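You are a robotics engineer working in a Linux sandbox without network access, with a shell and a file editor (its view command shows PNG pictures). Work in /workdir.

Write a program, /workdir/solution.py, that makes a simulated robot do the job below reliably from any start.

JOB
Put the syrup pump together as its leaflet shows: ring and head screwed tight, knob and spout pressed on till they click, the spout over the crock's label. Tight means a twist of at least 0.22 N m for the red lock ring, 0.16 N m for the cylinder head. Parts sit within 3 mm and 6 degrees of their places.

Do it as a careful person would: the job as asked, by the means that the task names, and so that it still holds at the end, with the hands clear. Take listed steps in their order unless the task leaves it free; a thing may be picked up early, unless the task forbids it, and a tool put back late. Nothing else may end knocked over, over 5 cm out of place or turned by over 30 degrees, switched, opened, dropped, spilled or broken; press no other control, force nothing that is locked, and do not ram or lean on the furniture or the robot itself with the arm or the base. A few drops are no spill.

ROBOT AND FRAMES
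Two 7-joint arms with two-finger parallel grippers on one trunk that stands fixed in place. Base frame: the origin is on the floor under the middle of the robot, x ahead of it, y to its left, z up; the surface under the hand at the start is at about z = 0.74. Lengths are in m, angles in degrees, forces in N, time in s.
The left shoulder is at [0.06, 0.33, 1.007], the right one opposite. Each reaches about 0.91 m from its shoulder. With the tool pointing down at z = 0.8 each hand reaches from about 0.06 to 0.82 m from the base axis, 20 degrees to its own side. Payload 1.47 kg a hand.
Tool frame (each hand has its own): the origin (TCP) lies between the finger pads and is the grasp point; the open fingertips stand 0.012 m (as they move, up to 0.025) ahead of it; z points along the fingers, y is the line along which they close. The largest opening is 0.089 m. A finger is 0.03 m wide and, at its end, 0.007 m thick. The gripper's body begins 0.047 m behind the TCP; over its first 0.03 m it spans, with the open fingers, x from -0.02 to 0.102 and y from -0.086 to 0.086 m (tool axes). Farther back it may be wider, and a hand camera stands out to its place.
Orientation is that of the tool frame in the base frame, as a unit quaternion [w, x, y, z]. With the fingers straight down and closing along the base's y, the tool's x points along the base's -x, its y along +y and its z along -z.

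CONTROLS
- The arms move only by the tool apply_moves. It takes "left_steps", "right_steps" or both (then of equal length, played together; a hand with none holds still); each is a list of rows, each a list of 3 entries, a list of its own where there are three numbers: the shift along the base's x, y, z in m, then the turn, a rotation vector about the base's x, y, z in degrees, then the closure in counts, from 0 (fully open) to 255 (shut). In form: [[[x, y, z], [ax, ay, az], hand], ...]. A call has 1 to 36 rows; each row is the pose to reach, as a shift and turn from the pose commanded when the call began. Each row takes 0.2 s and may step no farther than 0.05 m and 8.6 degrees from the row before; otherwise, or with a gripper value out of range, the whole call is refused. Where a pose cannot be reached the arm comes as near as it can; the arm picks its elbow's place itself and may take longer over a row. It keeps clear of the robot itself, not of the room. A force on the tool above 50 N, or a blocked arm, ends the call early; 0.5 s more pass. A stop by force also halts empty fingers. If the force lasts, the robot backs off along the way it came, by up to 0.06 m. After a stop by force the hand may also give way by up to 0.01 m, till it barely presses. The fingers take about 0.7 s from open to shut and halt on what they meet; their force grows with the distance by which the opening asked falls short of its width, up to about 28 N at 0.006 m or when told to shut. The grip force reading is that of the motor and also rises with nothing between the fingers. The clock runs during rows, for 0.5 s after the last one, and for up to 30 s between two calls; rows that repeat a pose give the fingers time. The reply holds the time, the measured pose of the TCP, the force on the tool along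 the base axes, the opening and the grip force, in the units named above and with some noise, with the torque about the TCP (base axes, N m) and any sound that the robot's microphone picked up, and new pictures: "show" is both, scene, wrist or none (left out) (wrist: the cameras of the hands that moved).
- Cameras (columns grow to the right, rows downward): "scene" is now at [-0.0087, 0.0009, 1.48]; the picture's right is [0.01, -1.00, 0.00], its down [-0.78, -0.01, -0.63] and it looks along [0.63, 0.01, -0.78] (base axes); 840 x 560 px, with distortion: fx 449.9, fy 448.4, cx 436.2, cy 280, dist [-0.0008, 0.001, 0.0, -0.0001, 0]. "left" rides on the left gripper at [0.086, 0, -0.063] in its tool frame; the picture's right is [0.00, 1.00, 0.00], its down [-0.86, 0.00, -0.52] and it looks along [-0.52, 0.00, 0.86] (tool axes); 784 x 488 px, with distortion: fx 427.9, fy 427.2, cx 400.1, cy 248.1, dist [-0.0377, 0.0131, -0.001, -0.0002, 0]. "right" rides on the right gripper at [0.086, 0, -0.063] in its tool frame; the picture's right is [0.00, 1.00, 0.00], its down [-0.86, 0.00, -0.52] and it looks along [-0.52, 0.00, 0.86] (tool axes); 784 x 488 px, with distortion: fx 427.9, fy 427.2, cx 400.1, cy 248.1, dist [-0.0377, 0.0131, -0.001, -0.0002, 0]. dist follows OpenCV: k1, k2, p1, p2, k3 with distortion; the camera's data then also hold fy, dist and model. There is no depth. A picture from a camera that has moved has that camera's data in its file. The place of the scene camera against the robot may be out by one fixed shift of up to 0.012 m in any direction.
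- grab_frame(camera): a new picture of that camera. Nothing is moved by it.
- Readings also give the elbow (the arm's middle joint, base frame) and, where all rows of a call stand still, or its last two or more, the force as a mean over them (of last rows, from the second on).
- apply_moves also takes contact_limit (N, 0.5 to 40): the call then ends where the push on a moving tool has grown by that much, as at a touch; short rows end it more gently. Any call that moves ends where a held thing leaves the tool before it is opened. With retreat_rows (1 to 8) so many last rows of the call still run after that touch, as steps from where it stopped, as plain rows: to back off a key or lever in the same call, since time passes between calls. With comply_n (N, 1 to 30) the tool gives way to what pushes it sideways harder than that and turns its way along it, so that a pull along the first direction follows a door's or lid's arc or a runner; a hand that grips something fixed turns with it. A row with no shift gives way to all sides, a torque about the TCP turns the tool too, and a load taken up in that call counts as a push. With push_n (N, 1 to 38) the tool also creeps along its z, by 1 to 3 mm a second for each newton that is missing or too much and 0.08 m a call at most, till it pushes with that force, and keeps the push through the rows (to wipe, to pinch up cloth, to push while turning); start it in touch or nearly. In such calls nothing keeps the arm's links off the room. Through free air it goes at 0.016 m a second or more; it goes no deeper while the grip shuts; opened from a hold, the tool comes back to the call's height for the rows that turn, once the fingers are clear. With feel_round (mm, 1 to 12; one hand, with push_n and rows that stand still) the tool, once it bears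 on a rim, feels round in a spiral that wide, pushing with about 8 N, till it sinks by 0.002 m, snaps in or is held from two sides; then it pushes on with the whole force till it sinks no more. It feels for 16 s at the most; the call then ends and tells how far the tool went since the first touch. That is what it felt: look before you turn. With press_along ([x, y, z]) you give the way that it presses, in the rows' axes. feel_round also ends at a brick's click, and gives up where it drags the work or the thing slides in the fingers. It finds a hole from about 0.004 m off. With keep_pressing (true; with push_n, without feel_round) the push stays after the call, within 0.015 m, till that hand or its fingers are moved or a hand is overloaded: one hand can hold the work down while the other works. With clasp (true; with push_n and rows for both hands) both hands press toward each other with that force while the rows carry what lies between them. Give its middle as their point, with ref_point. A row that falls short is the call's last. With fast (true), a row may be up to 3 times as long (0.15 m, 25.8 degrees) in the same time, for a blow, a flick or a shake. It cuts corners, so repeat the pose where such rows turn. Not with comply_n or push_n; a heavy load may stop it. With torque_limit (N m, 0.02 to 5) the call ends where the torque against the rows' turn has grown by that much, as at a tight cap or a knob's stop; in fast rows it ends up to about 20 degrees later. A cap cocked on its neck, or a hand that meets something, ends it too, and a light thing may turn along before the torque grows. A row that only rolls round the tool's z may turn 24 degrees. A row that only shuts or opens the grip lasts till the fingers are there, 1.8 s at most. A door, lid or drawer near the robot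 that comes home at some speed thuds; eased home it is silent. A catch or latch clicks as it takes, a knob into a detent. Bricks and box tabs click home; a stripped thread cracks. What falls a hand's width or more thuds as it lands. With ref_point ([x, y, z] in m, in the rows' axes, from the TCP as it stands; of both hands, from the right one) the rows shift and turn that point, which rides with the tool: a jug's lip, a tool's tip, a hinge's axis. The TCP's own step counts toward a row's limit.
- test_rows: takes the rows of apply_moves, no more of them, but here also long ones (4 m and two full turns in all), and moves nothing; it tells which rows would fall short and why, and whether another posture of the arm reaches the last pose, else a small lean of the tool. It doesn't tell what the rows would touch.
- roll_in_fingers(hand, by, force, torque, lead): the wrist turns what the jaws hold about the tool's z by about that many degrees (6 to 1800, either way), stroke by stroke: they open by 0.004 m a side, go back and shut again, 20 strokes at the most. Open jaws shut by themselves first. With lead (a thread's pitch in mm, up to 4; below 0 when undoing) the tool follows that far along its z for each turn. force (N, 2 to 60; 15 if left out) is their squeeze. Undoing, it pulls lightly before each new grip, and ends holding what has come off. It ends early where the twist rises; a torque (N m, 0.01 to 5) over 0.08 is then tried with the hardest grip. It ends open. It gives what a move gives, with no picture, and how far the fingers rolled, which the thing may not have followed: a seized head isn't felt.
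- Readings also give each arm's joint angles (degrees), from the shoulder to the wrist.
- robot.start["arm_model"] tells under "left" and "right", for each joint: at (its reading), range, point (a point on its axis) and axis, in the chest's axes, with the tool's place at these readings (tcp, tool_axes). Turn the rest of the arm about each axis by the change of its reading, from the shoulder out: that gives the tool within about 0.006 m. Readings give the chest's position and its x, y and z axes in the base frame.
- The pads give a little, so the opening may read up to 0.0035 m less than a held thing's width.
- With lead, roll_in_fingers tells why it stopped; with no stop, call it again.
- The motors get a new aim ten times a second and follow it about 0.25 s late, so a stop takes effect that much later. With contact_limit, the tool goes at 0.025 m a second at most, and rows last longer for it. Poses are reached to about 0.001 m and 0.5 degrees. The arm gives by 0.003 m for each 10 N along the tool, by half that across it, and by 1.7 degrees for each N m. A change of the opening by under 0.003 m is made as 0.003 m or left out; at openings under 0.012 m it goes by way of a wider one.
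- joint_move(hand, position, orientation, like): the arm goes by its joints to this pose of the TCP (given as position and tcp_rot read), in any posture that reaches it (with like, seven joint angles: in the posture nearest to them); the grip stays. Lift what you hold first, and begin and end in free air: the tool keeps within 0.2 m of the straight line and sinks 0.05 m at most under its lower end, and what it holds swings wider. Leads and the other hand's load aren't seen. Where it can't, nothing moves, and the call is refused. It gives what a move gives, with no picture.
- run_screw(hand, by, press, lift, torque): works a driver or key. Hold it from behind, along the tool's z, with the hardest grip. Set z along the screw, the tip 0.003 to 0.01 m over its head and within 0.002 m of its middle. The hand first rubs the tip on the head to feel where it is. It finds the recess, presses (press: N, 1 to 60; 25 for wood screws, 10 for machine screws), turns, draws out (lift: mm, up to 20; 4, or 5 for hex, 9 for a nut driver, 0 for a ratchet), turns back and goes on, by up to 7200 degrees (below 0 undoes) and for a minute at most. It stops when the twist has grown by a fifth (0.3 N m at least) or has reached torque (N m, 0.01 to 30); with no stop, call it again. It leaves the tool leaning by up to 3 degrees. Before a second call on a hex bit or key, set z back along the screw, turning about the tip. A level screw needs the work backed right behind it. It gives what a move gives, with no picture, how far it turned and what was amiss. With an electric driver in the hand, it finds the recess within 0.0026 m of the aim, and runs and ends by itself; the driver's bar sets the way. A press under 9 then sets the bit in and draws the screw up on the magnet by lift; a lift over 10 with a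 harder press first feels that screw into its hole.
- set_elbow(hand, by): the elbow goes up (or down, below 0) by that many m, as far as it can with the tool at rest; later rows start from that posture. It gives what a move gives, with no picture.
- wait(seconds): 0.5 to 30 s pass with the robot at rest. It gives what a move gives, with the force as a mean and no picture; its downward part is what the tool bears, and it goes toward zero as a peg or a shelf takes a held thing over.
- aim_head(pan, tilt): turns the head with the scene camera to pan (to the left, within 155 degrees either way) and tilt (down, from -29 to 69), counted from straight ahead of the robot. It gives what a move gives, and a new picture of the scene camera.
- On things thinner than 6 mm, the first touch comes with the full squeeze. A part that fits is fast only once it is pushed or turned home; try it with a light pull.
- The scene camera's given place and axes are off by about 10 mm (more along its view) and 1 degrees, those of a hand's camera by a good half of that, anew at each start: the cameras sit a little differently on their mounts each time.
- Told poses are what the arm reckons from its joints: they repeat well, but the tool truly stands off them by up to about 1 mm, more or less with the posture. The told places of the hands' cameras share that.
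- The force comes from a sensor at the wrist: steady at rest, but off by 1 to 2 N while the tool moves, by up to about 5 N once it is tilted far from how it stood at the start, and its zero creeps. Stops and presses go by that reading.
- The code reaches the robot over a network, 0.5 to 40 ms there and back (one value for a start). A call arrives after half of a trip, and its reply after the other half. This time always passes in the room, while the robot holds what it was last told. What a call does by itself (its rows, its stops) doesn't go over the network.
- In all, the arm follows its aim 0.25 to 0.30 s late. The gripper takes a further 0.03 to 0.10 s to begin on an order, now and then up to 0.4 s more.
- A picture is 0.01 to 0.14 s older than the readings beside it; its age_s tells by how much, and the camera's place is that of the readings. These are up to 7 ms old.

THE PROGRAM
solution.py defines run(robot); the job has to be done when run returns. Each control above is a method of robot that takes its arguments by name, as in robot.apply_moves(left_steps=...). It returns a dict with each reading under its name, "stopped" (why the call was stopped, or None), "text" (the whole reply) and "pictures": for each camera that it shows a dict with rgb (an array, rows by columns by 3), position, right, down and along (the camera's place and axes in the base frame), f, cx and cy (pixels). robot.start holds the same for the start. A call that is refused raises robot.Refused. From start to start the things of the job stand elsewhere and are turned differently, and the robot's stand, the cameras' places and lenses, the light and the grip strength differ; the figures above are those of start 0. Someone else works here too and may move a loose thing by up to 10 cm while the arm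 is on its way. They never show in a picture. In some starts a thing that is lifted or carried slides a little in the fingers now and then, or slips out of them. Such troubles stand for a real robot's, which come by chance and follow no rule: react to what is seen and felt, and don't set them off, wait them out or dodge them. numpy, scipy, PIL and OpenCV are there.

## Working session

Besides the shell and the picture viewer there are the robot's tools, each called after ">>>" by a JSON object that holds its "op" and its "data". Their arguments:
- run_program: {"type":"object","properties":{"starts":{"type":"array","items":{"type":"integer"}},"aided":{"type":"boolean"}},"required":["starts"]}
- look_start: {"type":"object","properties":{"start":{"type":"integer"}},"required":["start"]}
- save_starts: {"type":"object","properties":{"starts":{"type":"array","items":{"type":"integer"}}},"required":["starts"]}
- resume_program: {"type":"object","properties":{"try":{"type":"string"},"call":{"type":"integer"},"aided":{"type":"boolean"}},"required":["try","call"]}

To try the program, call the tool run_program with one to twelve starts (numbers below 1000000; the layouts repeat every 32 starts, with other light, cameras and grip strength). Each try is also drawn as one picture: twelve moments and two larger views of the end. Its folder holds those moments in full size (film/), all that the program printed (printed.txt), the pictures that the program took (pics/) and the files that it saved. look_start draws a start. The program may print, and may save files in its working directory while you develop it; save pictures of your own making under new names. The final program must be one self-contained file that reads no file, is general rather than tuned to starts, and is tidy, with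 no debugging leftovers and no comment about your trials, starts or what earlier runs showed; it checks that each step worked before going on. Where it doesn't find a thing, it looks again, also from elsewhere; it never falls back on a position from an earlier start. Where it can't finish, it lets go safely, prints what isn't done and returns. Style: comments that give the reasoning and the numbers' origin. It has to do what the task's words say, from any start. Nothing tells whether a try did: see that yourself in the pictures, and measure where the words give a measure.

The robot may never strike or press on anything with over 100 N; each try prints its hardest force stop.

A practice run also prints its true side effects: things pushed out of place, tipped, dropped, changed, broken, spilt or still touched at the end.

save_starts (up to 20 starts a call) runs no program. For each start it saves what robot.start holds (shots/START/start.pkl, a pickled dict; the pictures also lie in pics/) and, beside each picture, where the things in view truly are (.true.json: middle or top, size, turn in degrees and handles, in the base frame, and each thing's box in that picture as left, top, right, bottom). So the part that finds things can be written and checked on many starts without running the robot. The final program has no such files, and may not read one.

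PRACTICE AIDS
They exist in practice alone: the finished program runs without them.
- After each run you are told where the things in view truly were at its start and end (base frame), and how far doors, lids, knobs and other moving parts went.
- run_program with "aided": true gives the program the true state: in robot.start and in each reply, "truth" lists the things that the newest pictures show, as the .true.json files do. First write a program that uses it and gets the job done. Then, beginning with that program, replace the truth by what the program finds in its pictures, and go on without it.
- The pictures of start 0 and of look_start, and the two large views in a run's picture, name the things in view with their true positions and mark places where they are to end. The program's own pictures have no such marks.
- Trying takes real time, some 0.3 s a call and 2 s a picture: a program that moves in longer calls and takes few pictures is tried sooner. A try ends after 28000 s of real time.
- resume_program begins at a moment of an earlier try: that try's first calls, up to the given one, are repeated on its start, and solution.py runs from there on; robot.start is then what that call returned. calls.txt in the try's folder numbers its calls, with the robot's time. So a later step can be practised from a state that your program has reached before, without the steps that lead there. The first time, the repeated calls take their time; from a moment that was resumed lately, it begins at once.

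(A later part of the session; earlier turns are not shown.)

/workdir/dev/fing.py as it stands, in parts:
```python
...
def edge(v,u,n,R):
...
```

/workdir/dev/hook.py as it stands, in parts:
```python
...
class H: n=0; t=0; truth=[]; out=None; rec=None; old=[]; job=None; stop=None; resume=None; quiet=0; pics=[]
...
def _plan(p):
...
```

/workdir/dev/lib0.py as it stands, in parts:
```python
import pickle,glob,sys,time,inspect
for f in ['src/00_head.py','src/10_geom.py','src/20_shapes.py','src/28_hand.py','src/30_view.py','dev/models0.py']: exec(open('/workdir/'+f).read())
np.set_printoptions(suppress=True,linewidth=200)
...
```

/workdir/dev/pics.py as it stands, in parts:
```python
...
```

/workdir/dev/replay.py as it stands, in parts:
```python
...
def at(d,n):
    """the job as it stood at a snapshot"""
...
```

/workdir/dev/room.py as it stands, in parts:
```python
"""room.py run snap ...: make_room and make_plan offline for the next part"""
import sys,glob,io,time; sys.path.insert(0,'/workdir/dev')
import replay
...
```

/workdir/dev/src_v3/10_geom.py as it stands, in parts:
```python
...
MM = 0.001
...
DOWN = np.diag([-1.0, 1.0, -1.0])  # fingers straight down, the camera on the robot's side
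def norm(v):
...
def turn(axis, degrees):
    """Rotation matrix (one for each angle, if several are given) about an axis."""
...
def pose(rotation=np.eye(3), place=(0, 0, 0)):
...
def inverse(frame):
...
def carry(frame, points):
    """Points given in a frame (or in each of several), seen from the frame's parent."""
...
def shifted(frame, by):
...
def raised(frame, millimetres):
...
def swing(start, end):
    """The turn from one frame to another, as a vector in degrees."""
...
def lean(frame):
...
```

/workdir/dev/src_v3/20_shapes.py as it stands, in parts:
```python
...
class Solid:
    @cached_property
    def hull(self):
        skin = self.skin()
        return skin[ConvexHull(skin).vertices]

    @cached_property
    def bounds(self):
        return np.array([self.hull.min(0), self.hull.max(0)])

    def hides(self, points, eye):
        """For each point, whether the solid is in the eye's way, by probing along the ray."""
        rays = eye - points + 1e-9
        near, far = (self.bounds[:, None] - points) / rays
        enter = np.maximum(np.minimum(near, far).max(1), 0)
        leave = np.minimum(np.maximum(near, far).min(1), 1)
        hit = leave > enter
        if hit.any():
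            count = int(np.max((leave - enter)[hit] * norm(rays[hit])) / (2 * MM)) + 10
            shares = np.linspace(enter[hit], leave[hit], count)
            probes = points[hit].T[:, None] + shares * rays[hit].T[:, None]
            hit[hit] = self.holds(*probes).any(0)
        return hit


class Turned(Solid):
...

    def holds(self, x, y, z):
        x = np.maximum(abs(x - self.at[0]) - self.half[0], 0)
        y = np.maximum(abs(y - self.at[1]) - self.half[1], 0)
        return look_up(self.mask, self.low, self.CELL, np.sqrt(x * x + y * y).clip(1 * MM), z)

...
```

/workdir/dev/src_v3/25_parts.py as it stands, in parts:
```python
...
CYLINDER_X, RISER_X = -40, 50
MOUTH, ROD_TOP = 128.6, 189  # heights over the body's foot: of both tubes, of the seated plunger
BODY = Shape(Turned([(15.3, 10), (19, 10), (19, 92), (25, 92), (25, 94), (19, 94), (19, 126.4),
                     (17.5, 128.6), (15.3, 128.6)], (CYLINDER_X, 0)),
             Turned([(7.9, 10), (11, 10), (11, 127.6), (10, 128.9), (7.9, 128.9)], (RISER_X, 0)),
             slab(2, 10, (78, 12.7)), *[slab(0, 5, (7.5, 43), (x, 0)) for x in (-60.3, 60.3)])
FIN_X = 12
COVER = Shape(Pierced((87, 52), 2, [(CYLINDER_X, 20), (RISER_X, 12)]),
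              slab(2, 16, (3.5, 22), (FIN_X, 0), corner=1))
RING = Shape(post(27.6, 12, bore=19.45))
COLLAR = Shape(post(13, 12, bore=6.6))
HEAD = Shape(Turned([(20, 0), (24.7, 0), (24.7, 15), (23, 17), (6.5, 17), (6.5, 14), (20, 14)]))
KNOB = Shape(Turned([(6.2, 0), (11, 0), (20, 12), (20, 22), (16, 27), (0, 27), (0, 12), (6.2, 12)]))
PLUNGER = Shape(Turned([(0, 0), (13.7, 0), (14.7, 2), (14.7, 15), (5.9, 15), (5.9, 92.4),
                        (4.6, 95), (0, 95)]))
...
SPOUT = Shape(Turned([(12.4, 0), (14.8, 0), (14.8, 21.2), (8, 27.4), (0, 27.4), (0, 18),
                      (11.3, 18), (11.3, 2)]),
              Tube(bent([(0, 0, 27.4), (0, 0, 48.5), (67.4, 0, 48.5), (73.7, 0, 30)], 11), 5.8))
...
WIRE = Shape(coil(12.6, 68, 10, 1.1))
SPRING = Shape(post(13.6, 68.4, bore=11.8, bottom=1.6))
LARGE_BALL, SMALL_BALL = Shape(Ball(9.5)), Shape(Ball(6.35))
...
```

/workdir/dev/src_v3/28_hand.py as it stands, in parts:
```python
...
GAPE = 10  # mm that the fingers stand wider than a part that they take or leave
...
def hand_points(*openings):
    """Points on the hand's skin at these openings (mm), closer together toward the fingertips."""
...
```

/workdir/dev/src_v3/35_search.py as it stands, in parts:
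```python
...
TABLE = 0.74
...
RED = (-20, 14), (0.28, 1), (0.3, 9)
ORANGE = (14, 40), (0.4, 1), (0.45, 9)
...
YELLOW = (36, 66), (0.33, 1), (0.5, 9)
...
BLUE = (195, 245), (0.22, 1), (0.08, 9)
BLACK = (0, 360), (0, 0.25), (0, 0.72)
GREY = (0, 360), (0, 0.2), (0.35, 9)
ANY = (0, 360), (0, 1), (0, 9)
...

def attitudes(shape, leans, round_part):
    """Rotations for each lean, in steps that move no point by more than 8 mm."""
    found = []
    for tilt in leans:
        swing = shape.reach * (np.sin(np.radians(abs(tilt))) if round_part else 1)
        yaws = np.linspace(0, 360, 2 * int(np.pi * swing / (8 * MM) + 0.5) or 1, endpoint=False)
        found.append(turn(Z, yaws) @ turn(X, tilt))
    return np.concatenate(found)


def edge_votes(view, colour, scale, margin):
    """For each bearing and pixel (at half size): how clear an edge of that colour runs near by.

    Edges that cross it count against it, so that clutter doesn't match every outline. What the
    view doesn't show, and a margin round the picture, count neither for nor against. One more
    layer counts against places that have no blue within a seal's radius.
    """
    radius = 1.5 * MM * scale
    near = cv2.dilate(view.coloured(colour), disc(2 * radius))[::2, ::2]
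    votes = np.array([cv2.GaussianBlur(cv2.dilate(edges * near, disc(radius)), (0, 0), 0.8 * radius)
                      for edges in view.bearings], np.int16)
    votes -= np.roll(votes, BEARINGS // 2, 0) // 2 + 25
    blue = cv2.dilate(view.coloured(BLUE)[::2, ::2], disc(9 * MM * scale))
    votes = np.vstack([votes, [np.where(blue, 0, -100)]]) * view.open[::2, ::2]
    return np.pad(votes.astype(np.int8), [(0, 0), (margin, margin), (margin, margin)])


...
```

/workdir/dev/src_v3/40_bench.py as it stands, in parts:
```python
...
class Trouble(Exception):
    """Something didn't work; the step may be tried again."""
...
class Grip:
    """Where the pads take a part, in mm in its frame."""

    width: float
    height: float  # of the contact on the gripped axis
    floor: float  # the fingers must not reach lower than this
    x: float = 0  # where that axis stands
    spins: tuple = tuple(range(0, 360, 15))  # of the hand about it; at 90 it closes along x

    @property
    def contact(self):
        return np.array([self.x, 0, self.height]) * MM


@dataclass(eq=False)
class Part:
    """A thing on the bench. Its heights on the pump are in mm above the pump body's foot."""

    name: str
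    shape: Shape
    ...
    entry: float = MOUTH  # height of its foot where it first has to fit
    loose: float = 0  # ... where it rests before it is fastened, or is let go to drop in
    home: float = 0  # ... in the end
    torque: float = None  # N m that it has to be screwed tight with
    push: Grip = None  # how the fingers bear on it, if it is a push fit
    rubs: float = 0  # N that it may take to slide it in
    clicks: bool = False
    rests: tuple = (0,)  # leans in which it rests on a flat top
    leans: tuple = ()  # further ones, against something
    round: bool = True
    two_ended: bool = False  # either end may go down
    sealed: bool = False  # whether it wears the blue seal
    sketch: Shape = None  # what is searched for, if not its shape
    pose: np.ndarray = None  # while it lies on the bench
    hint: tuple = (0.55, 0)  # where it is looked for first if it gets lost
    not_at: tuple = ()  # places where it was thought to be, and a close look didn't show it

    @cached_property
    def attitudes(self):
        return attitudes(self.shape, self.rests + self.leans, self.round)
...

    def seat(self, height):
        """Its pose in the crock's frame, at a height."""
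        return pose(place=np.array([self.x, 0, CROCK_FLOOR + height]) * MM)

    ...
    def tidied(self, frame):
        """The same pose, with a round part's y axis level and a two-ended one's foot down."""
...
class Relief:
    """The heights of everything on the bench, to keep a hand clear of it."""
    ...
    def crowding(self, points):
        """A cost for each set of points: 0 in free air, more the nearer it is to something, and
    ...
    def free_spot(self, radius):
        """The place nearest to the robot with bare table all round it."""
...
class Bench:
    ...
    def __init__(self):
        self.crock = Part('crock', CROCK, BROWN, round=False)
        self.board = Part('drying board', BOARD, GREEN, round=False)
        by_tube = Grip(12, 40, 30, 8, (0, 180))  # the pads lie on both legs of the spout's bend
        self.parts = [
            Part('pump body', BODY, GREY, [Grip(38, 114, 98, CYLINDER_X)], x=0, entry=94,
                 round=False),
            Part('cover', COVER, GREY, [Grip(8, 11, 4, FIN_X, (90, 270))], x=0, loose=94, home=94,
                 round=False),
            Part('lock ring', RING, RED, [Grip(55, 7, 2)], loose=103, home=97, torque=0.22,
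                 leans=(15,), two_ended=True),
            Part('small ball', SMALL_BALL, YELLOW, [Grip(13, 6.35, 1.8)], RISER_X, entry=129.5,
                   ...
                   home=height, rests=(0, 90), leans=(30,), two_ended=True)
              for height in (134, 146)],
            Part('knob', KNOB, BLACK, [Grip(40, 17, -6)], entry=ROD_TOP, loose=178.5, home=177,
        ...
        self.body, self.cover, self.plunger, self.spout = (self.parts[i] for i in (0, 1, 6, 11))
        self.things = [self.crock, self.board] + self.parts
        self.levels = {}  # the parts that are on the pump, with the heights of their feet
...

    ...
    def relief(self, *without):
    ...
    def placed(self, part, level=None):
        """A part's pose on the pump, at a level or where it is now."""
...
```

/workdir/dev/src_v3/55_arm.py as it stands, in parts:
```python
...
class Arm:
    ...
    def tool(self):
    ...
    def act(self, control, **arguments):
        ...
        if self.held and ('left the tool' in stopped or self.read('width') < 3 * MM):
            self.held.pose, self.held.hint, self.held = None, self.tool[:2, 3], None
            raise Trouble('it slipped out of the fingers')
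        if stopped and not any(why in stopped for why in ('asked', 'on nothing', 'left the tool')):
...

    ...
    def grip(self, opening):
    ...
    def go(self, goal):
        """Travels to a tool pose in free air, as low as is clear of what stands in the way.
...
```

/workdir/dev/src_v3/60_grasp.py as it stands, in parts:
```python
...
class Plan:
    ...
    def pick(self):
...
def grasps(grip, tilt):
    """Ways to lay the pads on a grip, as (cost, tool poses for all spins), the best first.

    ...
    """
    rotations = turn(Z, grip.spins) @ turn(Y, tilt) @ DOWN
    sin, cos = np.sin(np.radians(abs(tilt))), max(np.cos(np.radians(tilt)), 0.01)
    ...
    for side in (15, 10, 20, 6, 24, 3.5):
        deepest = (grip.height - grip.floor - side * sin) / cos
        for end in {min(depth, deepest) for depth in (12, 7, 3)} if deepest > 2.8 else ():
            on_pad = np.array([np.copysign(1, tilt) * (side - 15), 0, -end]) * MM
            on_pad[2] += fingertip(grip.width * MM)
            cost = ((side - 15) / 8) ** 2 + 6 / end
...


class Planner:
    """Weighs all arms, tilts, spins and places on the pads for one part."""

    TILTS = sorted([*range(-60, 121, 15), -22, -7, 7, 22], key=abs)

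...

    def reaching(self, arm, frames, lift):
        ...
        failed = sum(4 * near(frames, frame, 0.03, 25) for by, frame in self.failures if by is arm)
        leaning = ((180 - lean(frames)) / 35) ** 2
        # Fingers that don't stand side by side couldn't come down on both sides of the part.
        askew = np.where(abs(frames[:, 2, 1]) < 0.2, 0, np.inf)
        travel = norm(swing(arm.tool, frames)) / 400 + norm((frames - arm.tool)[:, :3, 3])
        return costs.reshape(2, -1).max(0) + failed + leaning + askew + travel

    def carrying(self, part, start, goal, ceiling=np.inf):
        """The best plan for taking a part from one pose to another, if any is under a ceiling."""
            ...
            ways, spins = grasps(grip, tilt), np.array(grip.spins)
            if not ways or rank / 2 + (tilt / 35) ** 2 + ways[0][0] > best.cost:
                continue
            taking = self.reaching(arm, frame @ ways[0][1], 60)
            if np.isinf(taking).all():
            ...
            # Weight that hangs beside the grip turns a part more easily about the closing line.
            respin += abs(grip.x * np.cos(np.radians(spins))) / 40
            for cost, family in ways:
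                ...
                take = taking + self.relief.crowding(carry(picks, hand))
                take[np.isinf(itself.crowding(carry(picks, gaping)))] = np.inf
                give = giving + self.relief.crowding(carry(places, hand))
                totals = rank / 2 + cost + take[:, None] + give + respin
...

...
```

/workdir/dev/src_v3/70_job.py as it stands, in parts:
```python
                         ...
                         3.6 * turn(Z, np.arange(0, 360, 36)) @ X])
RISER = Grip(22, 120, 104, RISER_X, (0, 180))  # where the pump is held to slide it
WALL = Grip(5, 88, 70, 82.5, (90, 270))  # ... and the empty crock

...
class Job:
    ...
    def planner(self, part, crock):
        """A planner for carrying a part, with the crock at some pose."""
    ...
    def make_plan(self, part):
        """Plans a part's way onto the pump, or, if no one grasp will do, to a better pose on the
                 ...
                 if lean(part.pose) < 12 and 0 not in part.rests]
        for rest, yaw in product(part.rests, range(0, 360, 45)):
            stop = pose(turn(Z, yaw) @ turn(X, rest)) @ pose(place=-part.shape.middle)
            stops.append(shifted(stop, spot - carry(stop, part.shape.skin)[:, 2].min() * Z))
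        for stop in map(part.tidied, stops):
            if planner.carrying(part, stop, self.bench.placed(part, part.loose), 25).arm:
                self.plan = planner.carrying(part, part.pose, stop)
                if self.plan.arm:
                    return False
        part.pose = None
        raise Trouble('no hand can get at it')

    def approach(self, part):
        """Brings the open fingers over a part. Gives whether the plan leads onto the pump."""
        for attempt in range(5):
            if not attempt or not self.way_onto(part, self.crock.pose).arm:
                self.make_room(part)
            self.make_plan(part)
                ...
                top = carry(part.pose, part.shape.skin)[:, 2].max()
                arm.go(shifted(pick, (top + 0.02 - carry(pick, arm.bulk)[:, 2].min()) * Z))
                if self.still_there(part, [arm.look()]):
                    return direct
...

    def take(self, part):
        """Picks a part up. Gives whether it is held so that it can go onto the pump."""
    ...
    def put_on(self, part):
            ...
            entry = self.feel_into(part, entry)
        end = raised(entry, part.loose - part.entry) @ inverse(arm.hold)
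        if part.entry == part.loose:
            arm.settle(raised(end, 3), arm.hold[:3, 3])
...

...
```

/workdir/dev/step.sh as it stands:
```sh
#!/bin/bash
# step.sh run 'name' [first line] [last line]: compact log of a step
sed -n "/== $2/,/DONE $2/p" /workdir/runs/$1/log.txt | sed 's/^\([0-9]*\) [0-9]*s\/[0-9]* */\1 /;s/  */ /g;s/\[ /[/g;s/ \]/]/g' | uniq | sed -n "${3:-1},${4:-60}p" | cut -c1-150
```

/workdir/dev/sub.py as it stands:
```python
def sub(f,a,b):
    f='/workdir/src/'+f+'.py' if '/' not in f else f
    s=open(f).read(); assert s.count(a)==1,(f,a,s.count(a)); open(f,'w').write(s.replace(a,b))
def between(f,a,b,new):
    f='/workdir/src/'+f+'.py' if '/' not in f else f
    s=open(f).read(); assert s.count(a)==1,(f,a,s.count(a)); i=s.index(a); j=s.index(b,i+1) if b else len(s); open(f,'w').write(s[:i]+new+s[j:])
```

```bash
cd /workdir && dev/step.sh 031_start73 'cylinder head' 1 60; echo; dev/step.sh 031_start90 'spout' 1 70
```

```text
450 == cylinder head
450 plan w50 3.2 left pad[-5. 0. 19.] pick hd41 ln7 place hd50 ln7
457 measure cylinder head m0.57 [0.412 0.108 0.749] hd-8.1 ln0.0 err[0.9 0.2 0.9] true hd-85 ln0
457 plan w50 3.1 left pad[0. 0. 20.] pick hd-143 ln0 place hd50 ln0
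463 fit still_there m0.44 [-0.1 0.3 0.] [-0.9 -0.4 0.9]
464 touches take False [-0. 0. -0.1] [0.3 -0.1 0.2]
466 taken w 0.0495 27.8
473 fit check_hold m0.40 [0. -0. -0.] [0.1 0. 0.1]
473 fit check_hold m0.43 [0. -0.4 -0.] [0.9 0. -0.5]
473 hold [0.607 0.076 1.009] hd145.7 ln0.4 err[-1.1 -0.4 0.2] true hd68 ln0
473 measure crock m0.41 [0.572 0.073 0.79] hd-175.0 ln0.0 err[-0.3 -0.4 0.1] true hd-174 ln0
475 touches aim False [0.1 -0.2 -0.2] [0.2 -0.1 -0.3]
477 fit check_hold m0.28 [-0. -0. 0.] [0.1 0. 0.]
477 fit check_hold m0.36 [-0.3 -0.7 -0.] [0.6 0.2 -0.]
477 hold [0.612 0.076 0.94] hd-174.8 ln0.0 err[-0.4 0.1 0.8] true hd108 ln0
477 fit still_there m0.43 [0. -0.3 0.5] [0.6 0.4 1.4]
477 fit opening_for m0.37 [0.5 2.4 -0.] [3.7 -0.7 1.]
481 touches feel_into False [0.7 0. -0.7] [0. -0.2 -0.4]
483 touches put_on True [-0.2 -0.2 15.4] [0.3 0. 0.5]
483 TROUBLE cylinder head it stuck 6 mm short of its seat @ assemble put_on
488 touches set_down True [0.6 -0.4 3.3] [0.3 -0.3 0.2]
505 find crock m0.45 [0.572 0.073 0.79] hd-175.1 ln0.0 err[0.3 -0.2 0.4] true hd-174 ln0
505 == cylinder head
505 plan w50 3.3 left pad[0. 0. 20.] pick hd37 ln0 place hd-130 ln0
512 measure cylinder head m0.52 [0.412 0.108 0.749] hd-66.1 ln0.0 err[0.3 -0.4 0.6] true hd-86 ln0
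512 plan w50 3.5 left pad[-5. 0. 19.] pick hd39 ln7 place hd-40 ln7
516 fit still_there m0.51 [0.2 -0.1 -0.] [-0. 0.1 0.3]
517 touches take False [-0.2 0.8 -0.5] [0.4 -0.1 -0.3]
519 taken w 0.0495 28.0
526 fit check_hold m0.21 [-0. 0. -0.] [-0. 0. -0.]
526 fit check_hold m0.52 [-0.3 0.6 0.] [-1.7 0. 1.]
526 hold [0.607 0.085 1.007] hd145.1 ln4.1 err[0.4 0. 0.4] true hd155 ln4
526 measure crock m0.42 [0.572 0.072 0.79] hd-175.1 ln0.0 err[-0.2 -0.5 0.3] true hd-174 ln0
528 touches aim False [-0.3 0.2 0.1] [0.1 0. -0.8]
530 fit check_hold m0.44 [-0. 0. -0.] [0. 0. 0.]
530 fit check_hold m0.46 [-0.1 1.2 0.] [0.2 0. -0.3]
530 hold [0.611 0.076 0.939] hd-175.1 ln0.3 err[0.3 0.2 0.4] true hd-165 ln0
530 fit still_there m0.48 [-0.3 -0. 0.2] [0.5 -0. 1.1]
530 fit opening_for m0.18 [0.4 0.1 0.] [0.8 -0.2 0.4]
535 touches feel_into True [0.4 -0.1 11.8] [-0.1 0. 0.6]
538 fit check_hold m0.46 [-0. 0. -0.] [0. 0. 0.]
538 fit check_hold m0.47 [-0.1 1.1 -0.] [0.2 0. -0.3]
538 hold [0.611 0.076 0.938] hd-175.1 ln0.3 err[-0.1 -0.5 0.5] true hd-165 ln0
542 touches feel_into False [-0.8 -0.2 -0.3] [1. -0.4 -0.9]
544 touches put_on True [-0.5 -0.1 9.4] [-0.6 -0.1 0.]
547 bearing w50 3.0 left pad[-5. 0. 20.] pick hd-40 ln7 place hd-40 ln7
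554 measure crock m0.39 [0.573 0.072 0.79] hd-174.5 ln0.0 err[0.6 -1.3 0.3] true hd-174 ln0
554 fit inspect m0.45 [1.5 0.5 0.] [0.3 0.2 0.8]
554 evidence 1.00
558 fit still_there m0.50 [-0.5 0.2 0.] [0.4 0.1 0.8]
559 touches reach_for False [-0.1 -0. -0.5] [0.2 -0.1 -0.4]
562 turn False 19 left -0 z0.8993 [-1.8 2. 1.3] [0.11 0.02 0.01] wound 0
566 turn False 19 left 0 z0.8980 [1.2 2.2 2.] [0.08 0.02 -0.02] wound 150
571 turn False 19 left -0 z0.8975 [-2.2 0.9 0.] [0. 0.04 0.] wound 300
575 turn False 19 left -0 z0.8963 [1.6 2.2 -0.1] [0.11 0.09 0.03] wound 450
579 turn False 19 left 0 z0.8952 [0.7 1.4 -0.3] [0.05 0.07 0.02] wound 600
583 turn False 19 left 0 z0.8945 [-1.1 1.3 0.1] [0.04 0.04 0.] wound 750
587 turn False 12 left -0 z0.8942 [-1. -0.3 -0.1] [0. 0.06 -0.01] wound 900
591 push 11 [0.616 0.078 0.893] [-5. 3.5 10.9]
592 turn False 20 left -0 z0.8925 [-3. 2.8 8.6] [-0.1 0.15 0.02] wound 990

699 == spout
699 plan w30 15.1 right pad[0. -0. 18.] pick hd-4 ln33 place hd81 ln75
699 bearing w22 6.0 left pad[-0. 0. 13.] pick hd-9 ln15 place hd-9 ln15
699 plan w30 15.1 right pad[0. -0. 18.] pick hd-4 ln33 place hd81 ln75
708 measure spout m0.37 [0.426 -0.034 0.751] hd85.2 ln108.0 err[-1.7 0.6 -0.9] true hd-94 ln108
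708 find spout m0.37 [0.426 -0.034 0.751] hd85.2 ln108.0 err[-1.7 0.6 -0.9] true hd-94 ln108
708 plan w30 13.8 right pad[0. -0. 18.] pick hd-5 ln33 place hd81 ln75
712 fit still_there m0.51 [0.7 0. -0.1] [-0.2 -0.3 -0.2]
713 touches take False [-0.1 -0.8 0.3] [-0.3 -0.2 -0.6]
715 taken w 0.0295 27.2
723 fit check_hold m0.20 [0. 0. -0.] [0.1 0. 0.]
723 fit check_hold m0.60 [-1.2 -2.5 0.4] [0.1 0. 0.4]
723 hold [0.52 -0.003 0.93] hd-176.1 ln36.6 err[0.3 -0.7 -2.5] true hd174 ln37
723 measure crock m0.43 [0.608 0.05 0.79] hd170.1 ln0.0 err[0.2 0.5 -0.2] true hd172 ln0
725 touches aim False [-0.8 0.3 -0.4] [1.7 -0.2 0.2]
727 fit check_hold m0.60 [-0. -0. 0.] [0. -0. 0.]
727 fit check_hold m0.61 [-0.4 0.1 -0.2] [0.1 -0. -0.1]
727 hold [0.526 0.065 0.911] hd169.8 ln0.4 err[-0.9 0.8 -2.8] true hd170 ln0
727 fit still_there m0.42 [-0.1 -0. 0.6] [-0.7 -0.9 0.1]
727 fit opening_for m0.49 [0. 0. 0.] [-0. -0.6 0.3]
731 touches feel_into False [0.3 -0.2 0.2] [1.5 -0.4 -0.1]
732 touches put_on False [-0.7 0.5 -0.2] [2.1 -0.6 0.2]
735 bearing w12 0.9 right pad[0. 0. 15.] pick hd-10 ln0 place hd-10 ln0
744 measure crock m0.40 [0.609 0.051 0.79] hd170.7 ln0.0 err[1.4 0.7 -0.1] true hd172 ln0
744 fit inspect m0.49 [-0.2 -4.1 -0.2] [-1.8 0.5 -3.6]
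744 evidence 1.00
748 fit still_there m0.51 [-0. 0. 0.] [-0.5 0.1 0.4]
749 touches reach_for False [0.3 -0.1 -0.5] [0.5 0.3 -0.1]
752 push 14 [0.554 0.06 0.908] [-2. -2.9 14.7]
753 push 20 [0.555 0.059 0.902] [-2.7 -4.9 18.9]
754 push 26 [0.554 0.059 0.902] [-1.9 -3.3 25.]
755 push 32 [0.554 0.059 0.902] [-4.4 -4.1 31.4]
756 push 36 [0.554 0.059 0.902] [-1.8 -2.1 35.1]
757 push 38 [0.554 0.059 0.902] [-1.5 -1.4 38.2]
758 push 38 [0.554 0.059 0.902] [-1.7 -1.7 38.2]
761 STOP stopped in row 1 (right hand): the held thing left the tool; the commanded pose is now the measured one
764 TROUBLE spout it didn't click @ assemble press
778 find crock m0.40 [0.605 0.049 0.79] hd172.4 ln0.0 err[-2.9 -0.5 -0.1] true hd172 ln0
778 == spout
778 bearing w12 1.5 left pad[0. 0. 15.] pick hd-8 ln0 place hd-8 ln0
787 measure crock m0.37 [0.605 0.048 0.79] hd172.3 ln0.0 err[-3.4 -2. 0.1] true hd172 ln0
787 find crock m0.37 [0.605 0.048 0.79] hd172.3 ln0.0 err[-3.3 -2. 0.1] true hd172 ln0
787 fit inspect m0.48 [0.6 -3.4 -0.3] [-1.4 -0.1 -2.6]
787 evidence 1.00
791 fit still_there m0.52 [0.2 0.3 0.3] [-0.4 -0. -0.1]
792 touches reach_for False [0.2 0.1 -0.2] [-1.9 -0.8 -0.4]
795 push 14 [0.55 0.055 0.908] [-3.5 1.4 14.3]
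796 push 20 [0.55 0.055 0.908] [-4.5 2.5 19.9]
797 HEARD snap
797 push 26 [0.55 0.056 0.907] [-6.7 2.8 25.6]
798 STOP stopped in row 3 (left hand): the held thing left the tool; the commanded pose is now the measured one
809 measure crock m0.42 [0.605 0.048 0.79] hd172.1 ln0.0 err[-3.2 -1.5 0.2] true hd172 ln0
809 fit inspect m0.53 [-0.2 0.7 -0.2] [0.4 0.1 0.5]
809 evidence 1.00
809 DONE spout [0.523 0.06 0.884] hd172.1 ln0.0 err[-0.6 -0.2 -0.9] true hd172 ln0
```

```bash
cd /workdir && cat > /tmp/e1.py <<'E'
import sys; sys.path.insert(0,'/workdir/dev')
from sub import *
# grips and parts
sub('40_bench','''    floor: float  # the fingers must not reach lower than this
    x: float = 0  # where that axis stands
    spins: tuple = tuple(range(0, 360, 15))  # of the hand about it; at 90 it closes along x

    @property
    def contact(self):
        return np.array([self.x, 0, self.height]) * MM
''','''    floor: float  # fingers that come from above must not reach lower than this
    at: tuple = (0, 0)  # where that axis stands
    spins: tuple = tuple(range(0, 360, 15))  # of the hand about it; at 90 it closes along x

    @property
    def contact(self):
        return np.array([*self.at, self.height]) * MM
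''')
sub('40_bench','''    leans: tuple = ()  # further ones, against something
''','''    leans: tuple = ()  # further ones, against something
    falls: tuple = ()  # further rests, once it has fallen
    hinge: tuple = (1, 0, 0)  # its axis about which all these leans count
''')
sub('40_bench','''    @cached_property
    def attitudes(self):
        return attitudes(self.shape, self.rests + self.leans, self.round)
''','''    @property
    def attitudes(self):
        """Rotations for each lean, in steps that move no point by more than 8 mm."""
        found = []
        for tilt in self.rests + self.leans:
            radius = self.shape.reach * (np.sin(np.radians(abs(tilt))) if self.round else 1)
            count = 2 * int(np.pi * radius / (8 * MM) + 0.5) or 1
            found.append(turn(Z, np.arange(count) * 360 / count) @ turn(self.hinge, tilt))
        return np.concatenate(found)
''')
between('35_search','def attitudes(','def edge_votes','')
sub('40_bench','''    def seat(self, height):''','''    def fell(self, place):
        self.pose, self.hint = None, place
        self.rests, self.falls = self.rests + self.falls, ()

    def seat(self, height):''')
sub('55_arm','''            self.held.pose, self.held.hint, self.held = None, self.tool[:2, 3], None
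''','''            self.held.fell(self.tool[:2, 3])
            self.held = None
''')
between('40_bench','        by_tube = Grip','        self.things = ','''        # The pads lie on both legs of the spout's bend.
        by_tube = Grip(12, 40, 30, (8, 0), (0, 180))
        # A cover that lies upside down is taken between its large hole and its edge.
        by_hole = [Grip(41, 1, 4, (CYLINDER_X, y), (0, 180)) for y in (-30, 30)]
        self.parts = [
            Part('pump body', BODY, GREY, [Grip(38, 114, 98, (CYLINDER_X, 0))], x=0, entry=94,
                 falls=(101, -101), round=False),
            Part('cover', COVER, GREY, [Grip(8, 11, 4, (FIN_X, 0), (90, 270)), *by_hole], x=0,
                 loose=94, home=94, falls=(78, -172), hinge=(0, 1, 0), round=False),
            Part('lock ring', RING, RED, [Grip(55, 7, 2)], loose=103, home=97, torque=0.22,
                 leans=(15,), falls=(90,), two_ended=True),
            Part('small ball', SMALL_BALL, YELLOW, [Grip(13, 6.35, 1.8)], RISER_X, entry=129.5,
                 loose=129.5, home=106.6),
            Part('large ball', LARGE_BALL, BLUE, [Grip(19, 9.5, 3)], loose=MOUTH, home=15.5),
            Part('spring', SPRING, GREY, [Grip(28, 57, 44)], loose=88, home=24, rests=(0, 90),
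                 leans=(15, 30, 45, 60, 75), two_ended=True, sketch=WIRE),
            Part('plunger', PLUNGER, ANY, [Grip(12, height, 42) for height in (62, 74, 86)],
                 loose=94, home=94, push=Grip(0, 99.5, 95), rubs=9, sealed=True, rests=(0, 97),
                 leans=tuple(range(11, 90, 11))),
            Part('cylinder head', HEAD, GREY, [Grip(50, height, 6.5) for height in (11, 5)],
                 entry=ROD_TOP - 14, loose=123, home=117, torque=0.16, leans=(15,),
                 falls=(90, 180)),
            *[Part('collar', COLLAR, ORANGE, [Grip(26, 7, 2)], entry=ROD_TOP, loose=height,
                   home=height, rests=(0, 90), leans=(30,), two_ended=True)
              for height in (134, 146)],
            Part('knob', KNOB, BLACK, [Grip(40, 17, -6)], entry=ROD_TOP, loose=178.5, home=177,
                 push=Grip(0, 31.5, 27), rubs=7, clicks=True, rests=(0, 53, 90, 180)),
            Part('spout', SPOUT, GREY, [Grip(30, 11, -8, spins=(0, 90, 180, 270)), by_tube],
                 RISER_X, loose=114, home=111, push=by_tube, clicks=True, rests=(108, -108),
                 leans=(0,), round=False)]
        self.body, self.cover, self.plunger, self.head, self.spout = (
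            self.parts[i] for i in (0, 1, 6, 7, 11))
''')
sub('70_job','RISER = Grip(22, 120, 104, RISER_X, (0, 180))','RISER = Grip(22, 120, 104, (RISER_X, 0), (0, 180))')
sub('70_job','WALL = Grip(5, 88, 70, 82.5, (90, 270))','WALL = Grip(5, 88, 70, (82.5, 0), (90, 270))')
sub('20_shapes','''    def holds(self, x, y, z):
        clear = [(x - at) ** 2 + y ** 2 > (r + 0.4 * MM) ** 2 for at, r in self.holes]
        return super().holds(x, y, z) & np.all(clear, 0)
''','''    def _beside_holes(self, x, y):
        return np.all([(x - at) ** 2 + y ** 2 > (r + 0.4 * MM) ** 2 for at, r in self.holes], 0)

    def holds(self, x, y, z):
        return super().holds(x, y, z) & self._beside_holes(x, y)

    def skin(self):
        skin = super().skin()
        return skin[self._beside_holes(*skin.T[:2])]
''')
# grasps
sub('60_grasp','''        deepest = (grip.height - grip.floor - side * sin) / cos
''','''        deepest = (grip.height - grip.floor - side * sin) / cos if abs(tilt) <= 120 else np.inf
''')
sub('60_grasp','''class Planner:''','''def awkwardness(frames):
    """What the attitudes of tool poses cost. The hand works best pointing down, with its fingers
    side by side, and never with its camera right underneath.
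    """
    camera, askew = frames[:, 2, 0], abs(frames[:, 2, 1])
    costs = ((180 - lean(frames)) / 35) ** 2 + (askew / 0.2) ** 2
    return np.where((camera > -0.88) & (askew < 0.5) & (lean(frames) > 59), costs, np.inf)


class Planner:''')
sub('60_grasp','sorted([*range(-60, 121, 15), -22, -7, 7, 22], key=abs)','sorted([*range(-165, 181, 15), -22, -7, 7, 22], key=abs)')
between('60_grasp','        leaning = ((180','    def carrying','''        travel = norm(swing(arm.tool, frames)) / 400 + norm((frames - arm.tool)[:, :3, 3])
        return costs.reshape(2, -1).max(0) + failed + awkwardness(frames) + travel

''')
sub('60_grasp','''            if not ways or rank / 2 + (tilt / 35) ** 2 + ways[0][0] > best.cost:
                continue
''','''            if not ways:
                continue
            least = sum(awkwardness(end @ ways[0][1]).min() for end in (frame, goal))
            if rank / 2 + ways[0][0] + least >= best.cost:
                continue
''')
sub('60_grasp','abs(grip.x * np.cos','abs(grip.at[0] * np.cos')
# job
between('70_job','''        for rest, yaw in product(part.rests, range(0, 360, 45)):''','    def approach','''        for rest, yaw in product(part.rests, range(0, 360, 45)):
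            stop = pose(turn(Z, yaw) @ turn(part.hinge, rest)) @ pose(place=-part.shape.middle)
            stops.append(shifted(stop, spot - carry(stop, part.shape.skin)[:, 2].min() * Z))
        seat, ceiling = self.bench.placed(part, part.loose), 90
        for stop in map(part.tidied, stops):
            first = planner.carrying(part, part.pose, stop, ceiling)
            if first.arm:
                second = planner.carrying(part, stop, seat, min(ceiling - first.cost, 30))
                if second.arm:
                    self.plan, ceiling = first, first.cost + second.cost - 1
        if not self.plan.arm:
            part.pose = None
            raise Trouble('no hand can get at it')
        return False

''')
sub('70_job','''                arm.go(shifted(pick, (top + 0.02 - carry(pick, arm.bulk)[:, 2].min()) * Z))
''','''                up = Z - pick[2, 1] * pick[:3, 1]  # along the pads' faces
                arm.go(shifted(pick, (top + 0.02 - carry(pick, arm.bulk)[:, 2].min()) * up / up[2]))
''')
sub('70_job','''        end = raised(entry, part.loose - part.entry) @ inverse(arm.hold)
''','''        if part is self.bench.head:  # it straightens a leaning rod on its way to the cylinder
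            entry = shifted(entry, 0.6 * (self.bench.placed(part, part.entry) - entry)[:3, 3])
        end = raised(entry, part.loose - part.entry) @ inverse(arm.hold)
''')
E
python /tmp/e1.py && grep -n "grip\.x\|\.x\b" src/*.py | head; cat > dev/odd.py <<'E'
"""odd.py run snap part-index x y yaw rest [lift mm]: plans for a part in an odd pose"""
import sys,glob,io,time; sys.path.insert(0,'/workdir/dev')
import replay
G,j=replay.at(sys.argv[1],int(sys.argv[2])); globals().update(G); H.out=io.StringIO()
b=j.bench; p=next(p for p in b.parts if p not in b.levels); p.fell((0,0))
for spec in sys.argv[3:]:
    x,y,yaw,rest=map(float,spec.split(',')); t=time.time()
    f=pose(turn(Z,yaw)@turn(p.hinge,rest))@pose(place=-p.shape.middle); f=shifted(f,[x,y,TABLE-carry(f,p.shape.skin)[:,2].min()]); p.pose=p.tidied(f)
    try: d=j.make_plan(p); print(p.name,spec,d,_plan(j.plan),'stop',j.plan.goal[:3,3],'ln%.0f'%lean(j.plan.goal),'%.0fs'%(time.time()-t))
    except Trouble as e: print(p.name,spec,e,'%.0fs'%(time.time()-t))
E
export OMP_NUM_THREADS=1 OPENBLAS_NUM_THREADS=1; ls runs/031_start78/snap*|tr '\n' ' '; (python dev/room.py 031_start81 709; python dev/odd.py 031_start78 594 .32,-.178,0,180 .32,-.178,90,90 .32,-.178,-90,90) 2>&1 | tail -8 & python dev/odd.py 030_start41 112 .57,-.059,17,-172 .57,-.059,197,-172 2>&1 | tail; wait
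```

```text
src/40_bench.py:88:        return pose(place=np.array([self.x, 0, CROCK_FLOOR + height]) * MM)
src/70_job.py:303:        facing = heading(seat if part.x else frame)
runs/031_start78/snap138.pkl runs/031_start78/snap243.pkl runs/031_start78/snap280.pkl runs/031_start78/snap317.pkl runs/031_start78/snap356.pkl runs/031_start78/snap399.pkl runs/031_start78/snap50.pkl runs/031_start78/snap510.pkl runs/031_start78/snap53.pkl runs/031_start78/snap552.pkl runs/031_start78/snap594.pkl runs/031_start78/snap767.pkl runs/031_start78/snap769.pkl runs/031_start78/snap98.pkl cover .57,-.059,17,-172 no hand can get at it 18s
cover .57,-.059,197,-172 no hand can get at it 12s
031_start81 spout w30 26.6 right pad[-5.  0. 22.] pick hd-20 ln22 place hd92 ln90
   True w30 26.6 right pad[-5.  0. 22.] pick hd-20 ln22 place hd92 ln90 18s
knob .32,-.178,0,180 False w40 12.9 right pad[-9.  0. 21.] pick hd135 ln60 place hd135 ln30 stop [0.364 0.04  0.76 ] ln90 71s
knob .32,-.178,90,90 True w40 7.1 left pad[ 0. -0. 12.] pick hd180 ln30 place hd55 ln60 stop [0.566 0.047 0.924] ln0 3s
knob .32,-.178,-90,90 True w40 8.7 right pad[ 0.  0. 12.] pick hd-180 ln15 place hd40 ln75 stop [0.566 0.047 0.924] ln0 4s
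```

```bash
cd /workdir && export OMP_NUM_THREADS=1 OPENBLAS_NUM_THREADS=1; cat > /tmp/c.py <<'E'
import sys,glob,io,time; sys.path.insert(0,'/workdir/dev')
import replay
G,j=replay.at('030_start41',112); globals().update(G); H.out=io.StringIO()
b=j.bench; p=b.cover; p.fell((0,0))
f=pose(turn(Z,17)@turn(p.hinge,-172))@pose(place=-p.shape.middle); f=shifted(f,[.57,-.059,TABLE-carry(f,p.shape.skin)[:,2].min()]); p.pose=f
pl=j.planner(p,b.crock.pose); it=Relief([(p.shape,f)]); g=p.grips[1]
print('contact',carry(f,g.contact), 'spot',pl.relief.free_spot(p.shape.reach+.04))
for tilt in (150,165,172,180,-172,-165,-150):
    for cost,fam in grasps(g,tilt):
        picks=f@fam; hand,gap=(hand_points(g.width+k,g.width+GAPE) for k in (0,GAPE))
        c=pl.relief.crowding(carry(picks,hand))
        if np.isfinite(c).any(): print(tilt,(carry(inverse(fam[0]),g.contact)*1e3).round(),(180-lean(picks)).round(),c,it.crowding(carry(picks,gap)),(carry(picks,hand)[...,2].min(1)-TABLE)*1e3)
E
python /tmp/c.py; python dev/pics.py 030_start41 150 172 0.6 3
```

```text
contact [ 0.618 -0.076  0.748] spot [0.574 0.268 0.74 ]
```

View /workdir/dev/a.png

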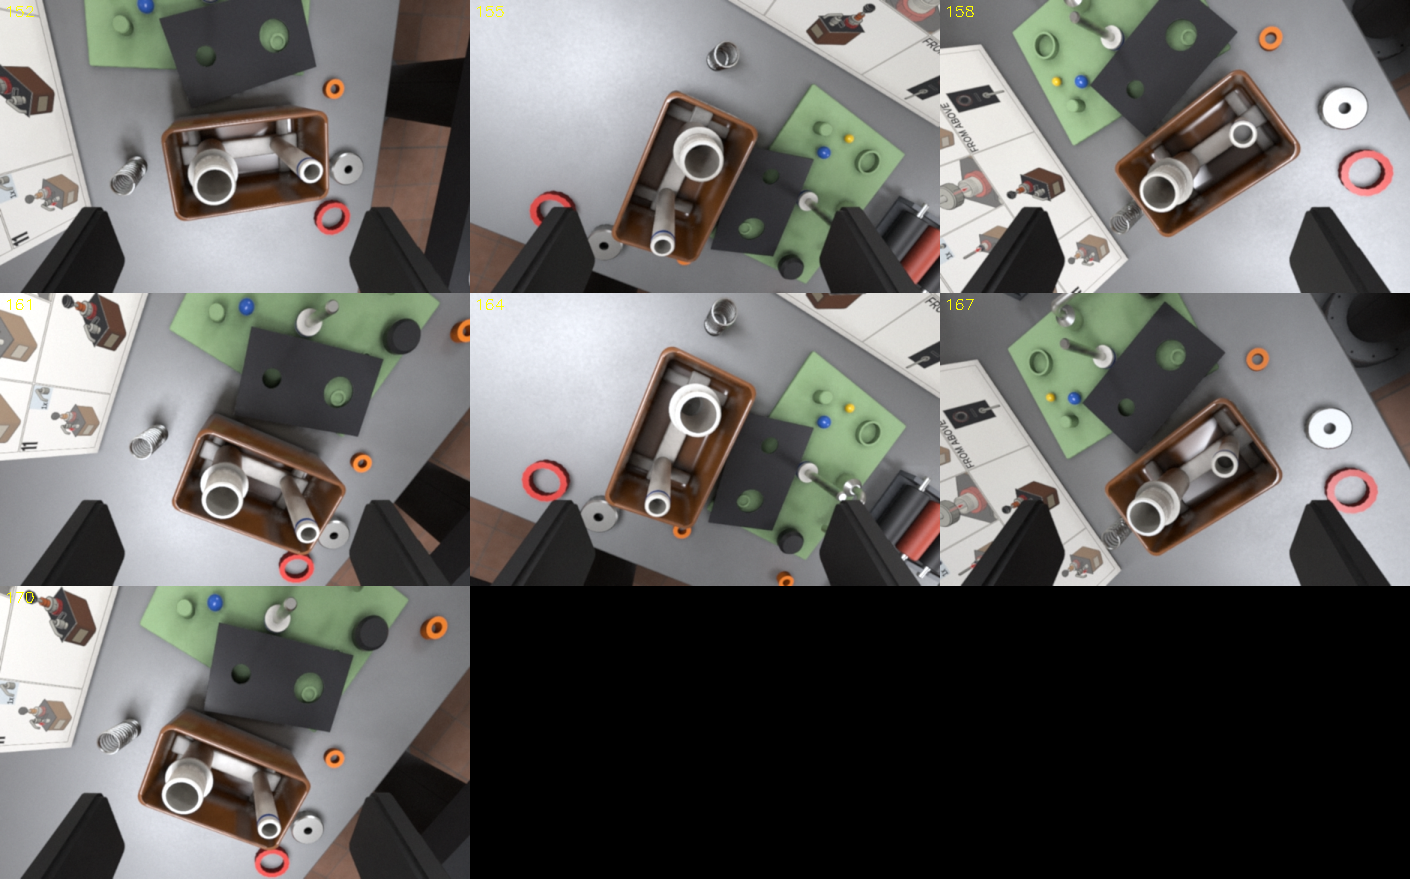

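```bash
cd /workdir && export OMP_NUM_THREADS=1 OPENBLAS_NUM_THREADS=1; sed -i 's/\[.57,-.059,/[.6,.33,/' /tmp/c.py; python /tmp/c.py; python dev/odd.py 030_start41 112 .6,.33,17,-172 
```

```text
contact [0.648 0.313 0.748] spot [0.574 0.268 0.74 ]
150 [ 5.  0. 21.] [22. 38.] [ 0. inf] [inf inf] [ 1.202 -1.032]
150 [ 9.  0. 21.] [22. 38.] [0. 0.] [inf inf] [2.7  1.43]
165 [ 0.  0. 21.] [ 7. 23.] [ 0. inf] [ 5. inf] [ 3.177 -0.909]
165 [-5.  0. 21.] [ 7. 23.] [ 0. inf] [inf inf] [ 2.567 -2.863]
165 [ 5.  0. 21.] [ 7. 23.] [0. 0.] [inf  5.] [3.786 1.045]
165 [-9.  0. 21.] [ 7. 23.] [ 0. inf] [inf inf] [ 2.08  -4.426]
165 [ 9.  0. 21.] [ 7. 23.] [0. 0.] [ 5. inf] [4.273 2.607]
165 [-12.   0.  21.] [ 7. 23.] [ 0. inf] [inf inf] [ 1.775 -5.402]
172 [-0.  0. 17.] [ 0. 16.] [ 0. inf] [inf inf] [ 1.104 -3.035]
172 [-5.  0. 17.] [ 0. 16.] [ 0. inf] [inf inf] [ 1.104 -4.413]
172 [ 5.  0. 17.] [ 0. 16.] [ 0. inf] [inf inf] [ 1.104 -1.657]
172 [ 0.  0. 21.] [ 0. 16.] [ 0. inf] [ 5. inf] [5.104 0.81 ]
172 [-9.  0. 17.] [ 0. 16.] [ 0. inf] [inf inf] [ 1.104 -5.516]
172 [ 9.  0. 17.] [ 0. 16.] [ 0. inf] [inf inf] [ 1.104 -0.554]
172 [-5.  0. 21.] [ 0. 16.] [ 0. inf] [inf inf] [ 5.104 -0.568]
172 [ 5.  0. 21.] [ 0. 16.] [0. 0.] [inf inf] [5.104 2.188]
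172 [-12.   0.  17.] [ 0. 16.] [ 0. inf] [inf inf] [ 1.104 -6.205]
172 [-9.  0. 21.] [ 0. 16.] [ 0. inf] [inf inf] [ 5.104 -1.671]
172 [ 9.  0. 21.] [ 0. 16.] [0. 0.] [inf inf] [5.104 3.291]
172 [-12.   0.  21.] [ 0. 16.] [ 0. inf] [inf inf] [ 5.104 -2.36 ]
180 [ 0.  0. 21.] [8. 8.] [0. 0.] [inf inf] [2.907 2.907]
180 [-5.  0. 21.] [8. 8.] [0. 0.] [inf inf] [3.602 2.211]
180 [ 5.  0. 21.] [8. 8.] [0. 0.] [inf inf] [2.211 3.602]
180 [-9.  0. 21.] [8. 8.] [0. 0.] [inf inf] [4.159 1.654]
180 [ 9.  0. 21.] [8. 8.] [0. 0.] [inf inf] [1.654 4.159]
180 [-12.   0.  21.] [8. 8.] [0. 0.] [inf inf] [4.507 1.306]
-172 [-0.  0. 17.] [16.  0.] [inf  0.] [inf inf] [-3.035  1.104]
-172 [ 5.  0. 17.] [16.  0.] [inf  0.] [inf inf] [-4.413  1.104]
-172 [-5.  0. 17.] [16.  0.] [inf  0.] [inf inf] [-1.657  1.104]
-172 [-0.  0. 21.] [16.  0.] [inf  0.] [inf  5.] [0.81  5.104]
-172 [ 9.  0. 17.] [16.  0.] [inf  0.] [inf inf] [-5.516  1.104]
-172 [-9.  0. 17.] [16.  0.] [inf  0.] [inf inf] [-0.554  1.104]
-172 [ 5.  0. 21.] [16.  0.] [inf  0.] [inf inf] [-0.568  5.104]
-172 [-5.  0. 21.] [16.  0.] [0. 0.] [inf inf] [2.188 5.104]
-172 [11.  0. 17.] [16.  0.] [inf  0.] [inf inf] [-6.205  1.104]
-172 [ 9.  0. 21.] [16.  0.] [inf  0.] [inf inf] [-1.671  5.104]
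-172 [-9.  0. 21.] [16.  0.] [0. 0.] [inf inf] [3.291 5.104]
-172 [11.  0. 21.] [16.  0.] [inf  0.] [inf inf] [-2.36   5.104]
-165 [ 0.  0. 21.] [23.  7.] [inf  0.] [inf  5.] [-0.909  3.177]
-165 [ 5.  0. 21.] [23.  7.] [inf  0.] [inf inf] [-2.863  2.567]
-165 [-5.  0. 21.] [23.  7.] [0. 0.] [ 5. inf] [1.045 3.786]
-165 [ 9.  0. 21.] [23.  7.] [inf  0.] [inf inf] [-4.426  2.08 ]
-165 [-9.  0. 21.] [23.  7.] [0. 0.] [inf  5.] [2.607 4.273]
-165 [11.  0. 21.] [23.  7.] [inf  0.] [inf inf] [-5.402  1.775]
-150 [-5.  0. 21.] [38. 22.] [inf  0.] [inf inf] [-1.032  1.202]
-150 [-9.  0. 21.] [38. 22.] [0. 0.] [inf inf] [1.43 2.7 ]
cover .6,.33,17,-172 no hand can get at it 13s
```

```bash
cd /workdir && cp dev/src_v3/20_shapes.py src/20_shapes.py && cat > /tmp/e2.py <<'E'
import sys; sys.path.insert(0,'/workdir/dev')
from sub import *
sub('40_bench','''    floor: float  # fingers that come from above must not reach lower than this
''','''    floor: float  # the height that the fingers mustn't pass; if greater, they come from the foot
''')
sub('40_bench','''at 90 it closes along x

''','''at 90 it closes along x
    corner: bool = False  # whether one finger only has room for a corner, in a small hole

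''')
between('40_bench','        # A cover that lies upside','        self.parts = [','''        # A cover that lies upside down is taken between its small hole and its raised end. Stood
        # on its edge a little past the upright, it then drops over by itself.
        by_hole = Grip(28, -1, 8.3, (72.5, 0), (90, 270), corner=True)
''')
sub('40_bench','*by_hole]','by_hole]')
sub('40_bench','falls=(78, -172), hinge=(0, 1, 0), round=False','falls=(70, -70, 180), round=False')
sub('40_bench','''    hinge: tuple = (1, 0, 0)  # its axis about which all these leans count
''','')
sub('40_bench','turn(self.hinge, tilt)','turn(X, tilt)')
sub('70_job','turn(part.hinge, rest)','turn(X, rest)')
sub('40_bench','[Grip(50, height, 6.5) for height in (11, 5)]','[Grip(50, 11, 6.5), Grip(50, 5, 16)]')
sub('40_bench','''[Grip(40, 17, -6)], entry=ROD_TOP, loose=178.5, home=177,
                 push=Grip(0, 31.5, 27), rubs=7, clicks=True, rests=(0, 53, 90, 180)),''','''[Grip(40, 17, -6), Grip(40, 15, 26)], entry=ROD_TOP,
                 loose=178.5, home=177, push=Grip(0, 31.5, 27), rubs=7, clicks=True,
                 rests=(0, 53, 90, 180)),''')
between('60_grasp','    rotations = turn(Z, grip.spins)','            on_pad[2]','''    rotations = turn(Z, grip.spins) @ turn(Y, tilt + 180 * (grip.floor > grip.height)) @ DOWN
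    sin, cos = np.sin(np.radians(abs(tilt))), max(np.cos(np.radians(tilt)), 0.01)
    found = []
    for side in [6] * (abs(tilt) == 45) if grip.corner else (15, 10, 20, 6, 24, 3.5):
        deepest = (abs(grip.height - grip.floor) - side * sin) / cos
        for end in {min(depth, deepest) for depth in (12, 7, 3)} if deepest > 2.8 else ():
            on_pad = np.array([np.copysign(1, tilt) * (side - 15), 0, -end]) * MM
''')
sub('60_grasp','range(-165, 181, 15)','range(-60, 121, 15)')
sub('60_grasp','''                take[np.isinf(itself.crowding(carry(picks, gaping)))] = np.inf
''','''                if not grip.corner:
                    take[np.isinf(itself.crowding(carry(picks, gaping)))] = np.inf
''')
E
python /tmp/e2.py; sed -i 's/p.hinge/X/; s/f=pose(turn(Z,yaw)@turn(X,rest))/f=pose(turn(Z,yaw)@turn(X,rest)@turn(Y,8.3*(p is b.cover and rest==180)))/' dev/odd.py;  export OMP_NUM_THREADS=1 OPENBLAS_NUM_THREADS=1; python dev/odd.py 030_start41 112 .6,.33,17,180 .6,.33,197,180 .55,.33,100,180  & (python dev/odd.py 031_start78 594 .32,-.178,0,180; python dev/odd.py 031_start78 399 .45,.3,0,180; python dev/odd.py 030_start41 66 .6,.23,0,101 .6,.23,0,-101); wait
```

```text
cover .6,.33,17,180 False w28 11.0 left pad[ 9.  0. 18.] pick hd-65 ln46 place hd-90 ln65 stop [0.574 0.276 0.789] ln70 7s
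cover .6,.33,197,180 False w28 11.1 left pad[ 9.  0. 18.] pick hd115 ln46 place hd-90 ln65 stop [0.574 0.276 0.789] ln70 7s
cover .55,.33,100,180 False w28 11.7 left pad[ 9.  0. 18.] pick hd18 ln46 place hd-90 ln65 stop [0.574 0.276 0.789] ln70 6s
knob .32,-.178,0,180 False w40 9.9 left pad[ 0.  0. 21.] pick hd15 ln30 place hd-45 ln60 stop [0.364 0.04  0.76 ] ln90 62s
cylinder head .45,.3,0,180 False w50 8.2 right pad[-9.  0. 16.] pick hd60 ln60 place hd135 ln30 stop [0.37  0.098 0.765] ln90 33s
pump body .6,.23,0,101 True w38 16.7 right pad[-9.  0. 21.] pick hd-90 ln19 place hd-117 ln90 stop [0.573 0.074 0.746] ln0 5s
pump body .6,.23,0,-101 True w38 7.6 left pad[-0.  0. 18.] pick hd90 ln41 place hd-84 ln60 stop [0.573 0.074 0.746] ln0 2s
```

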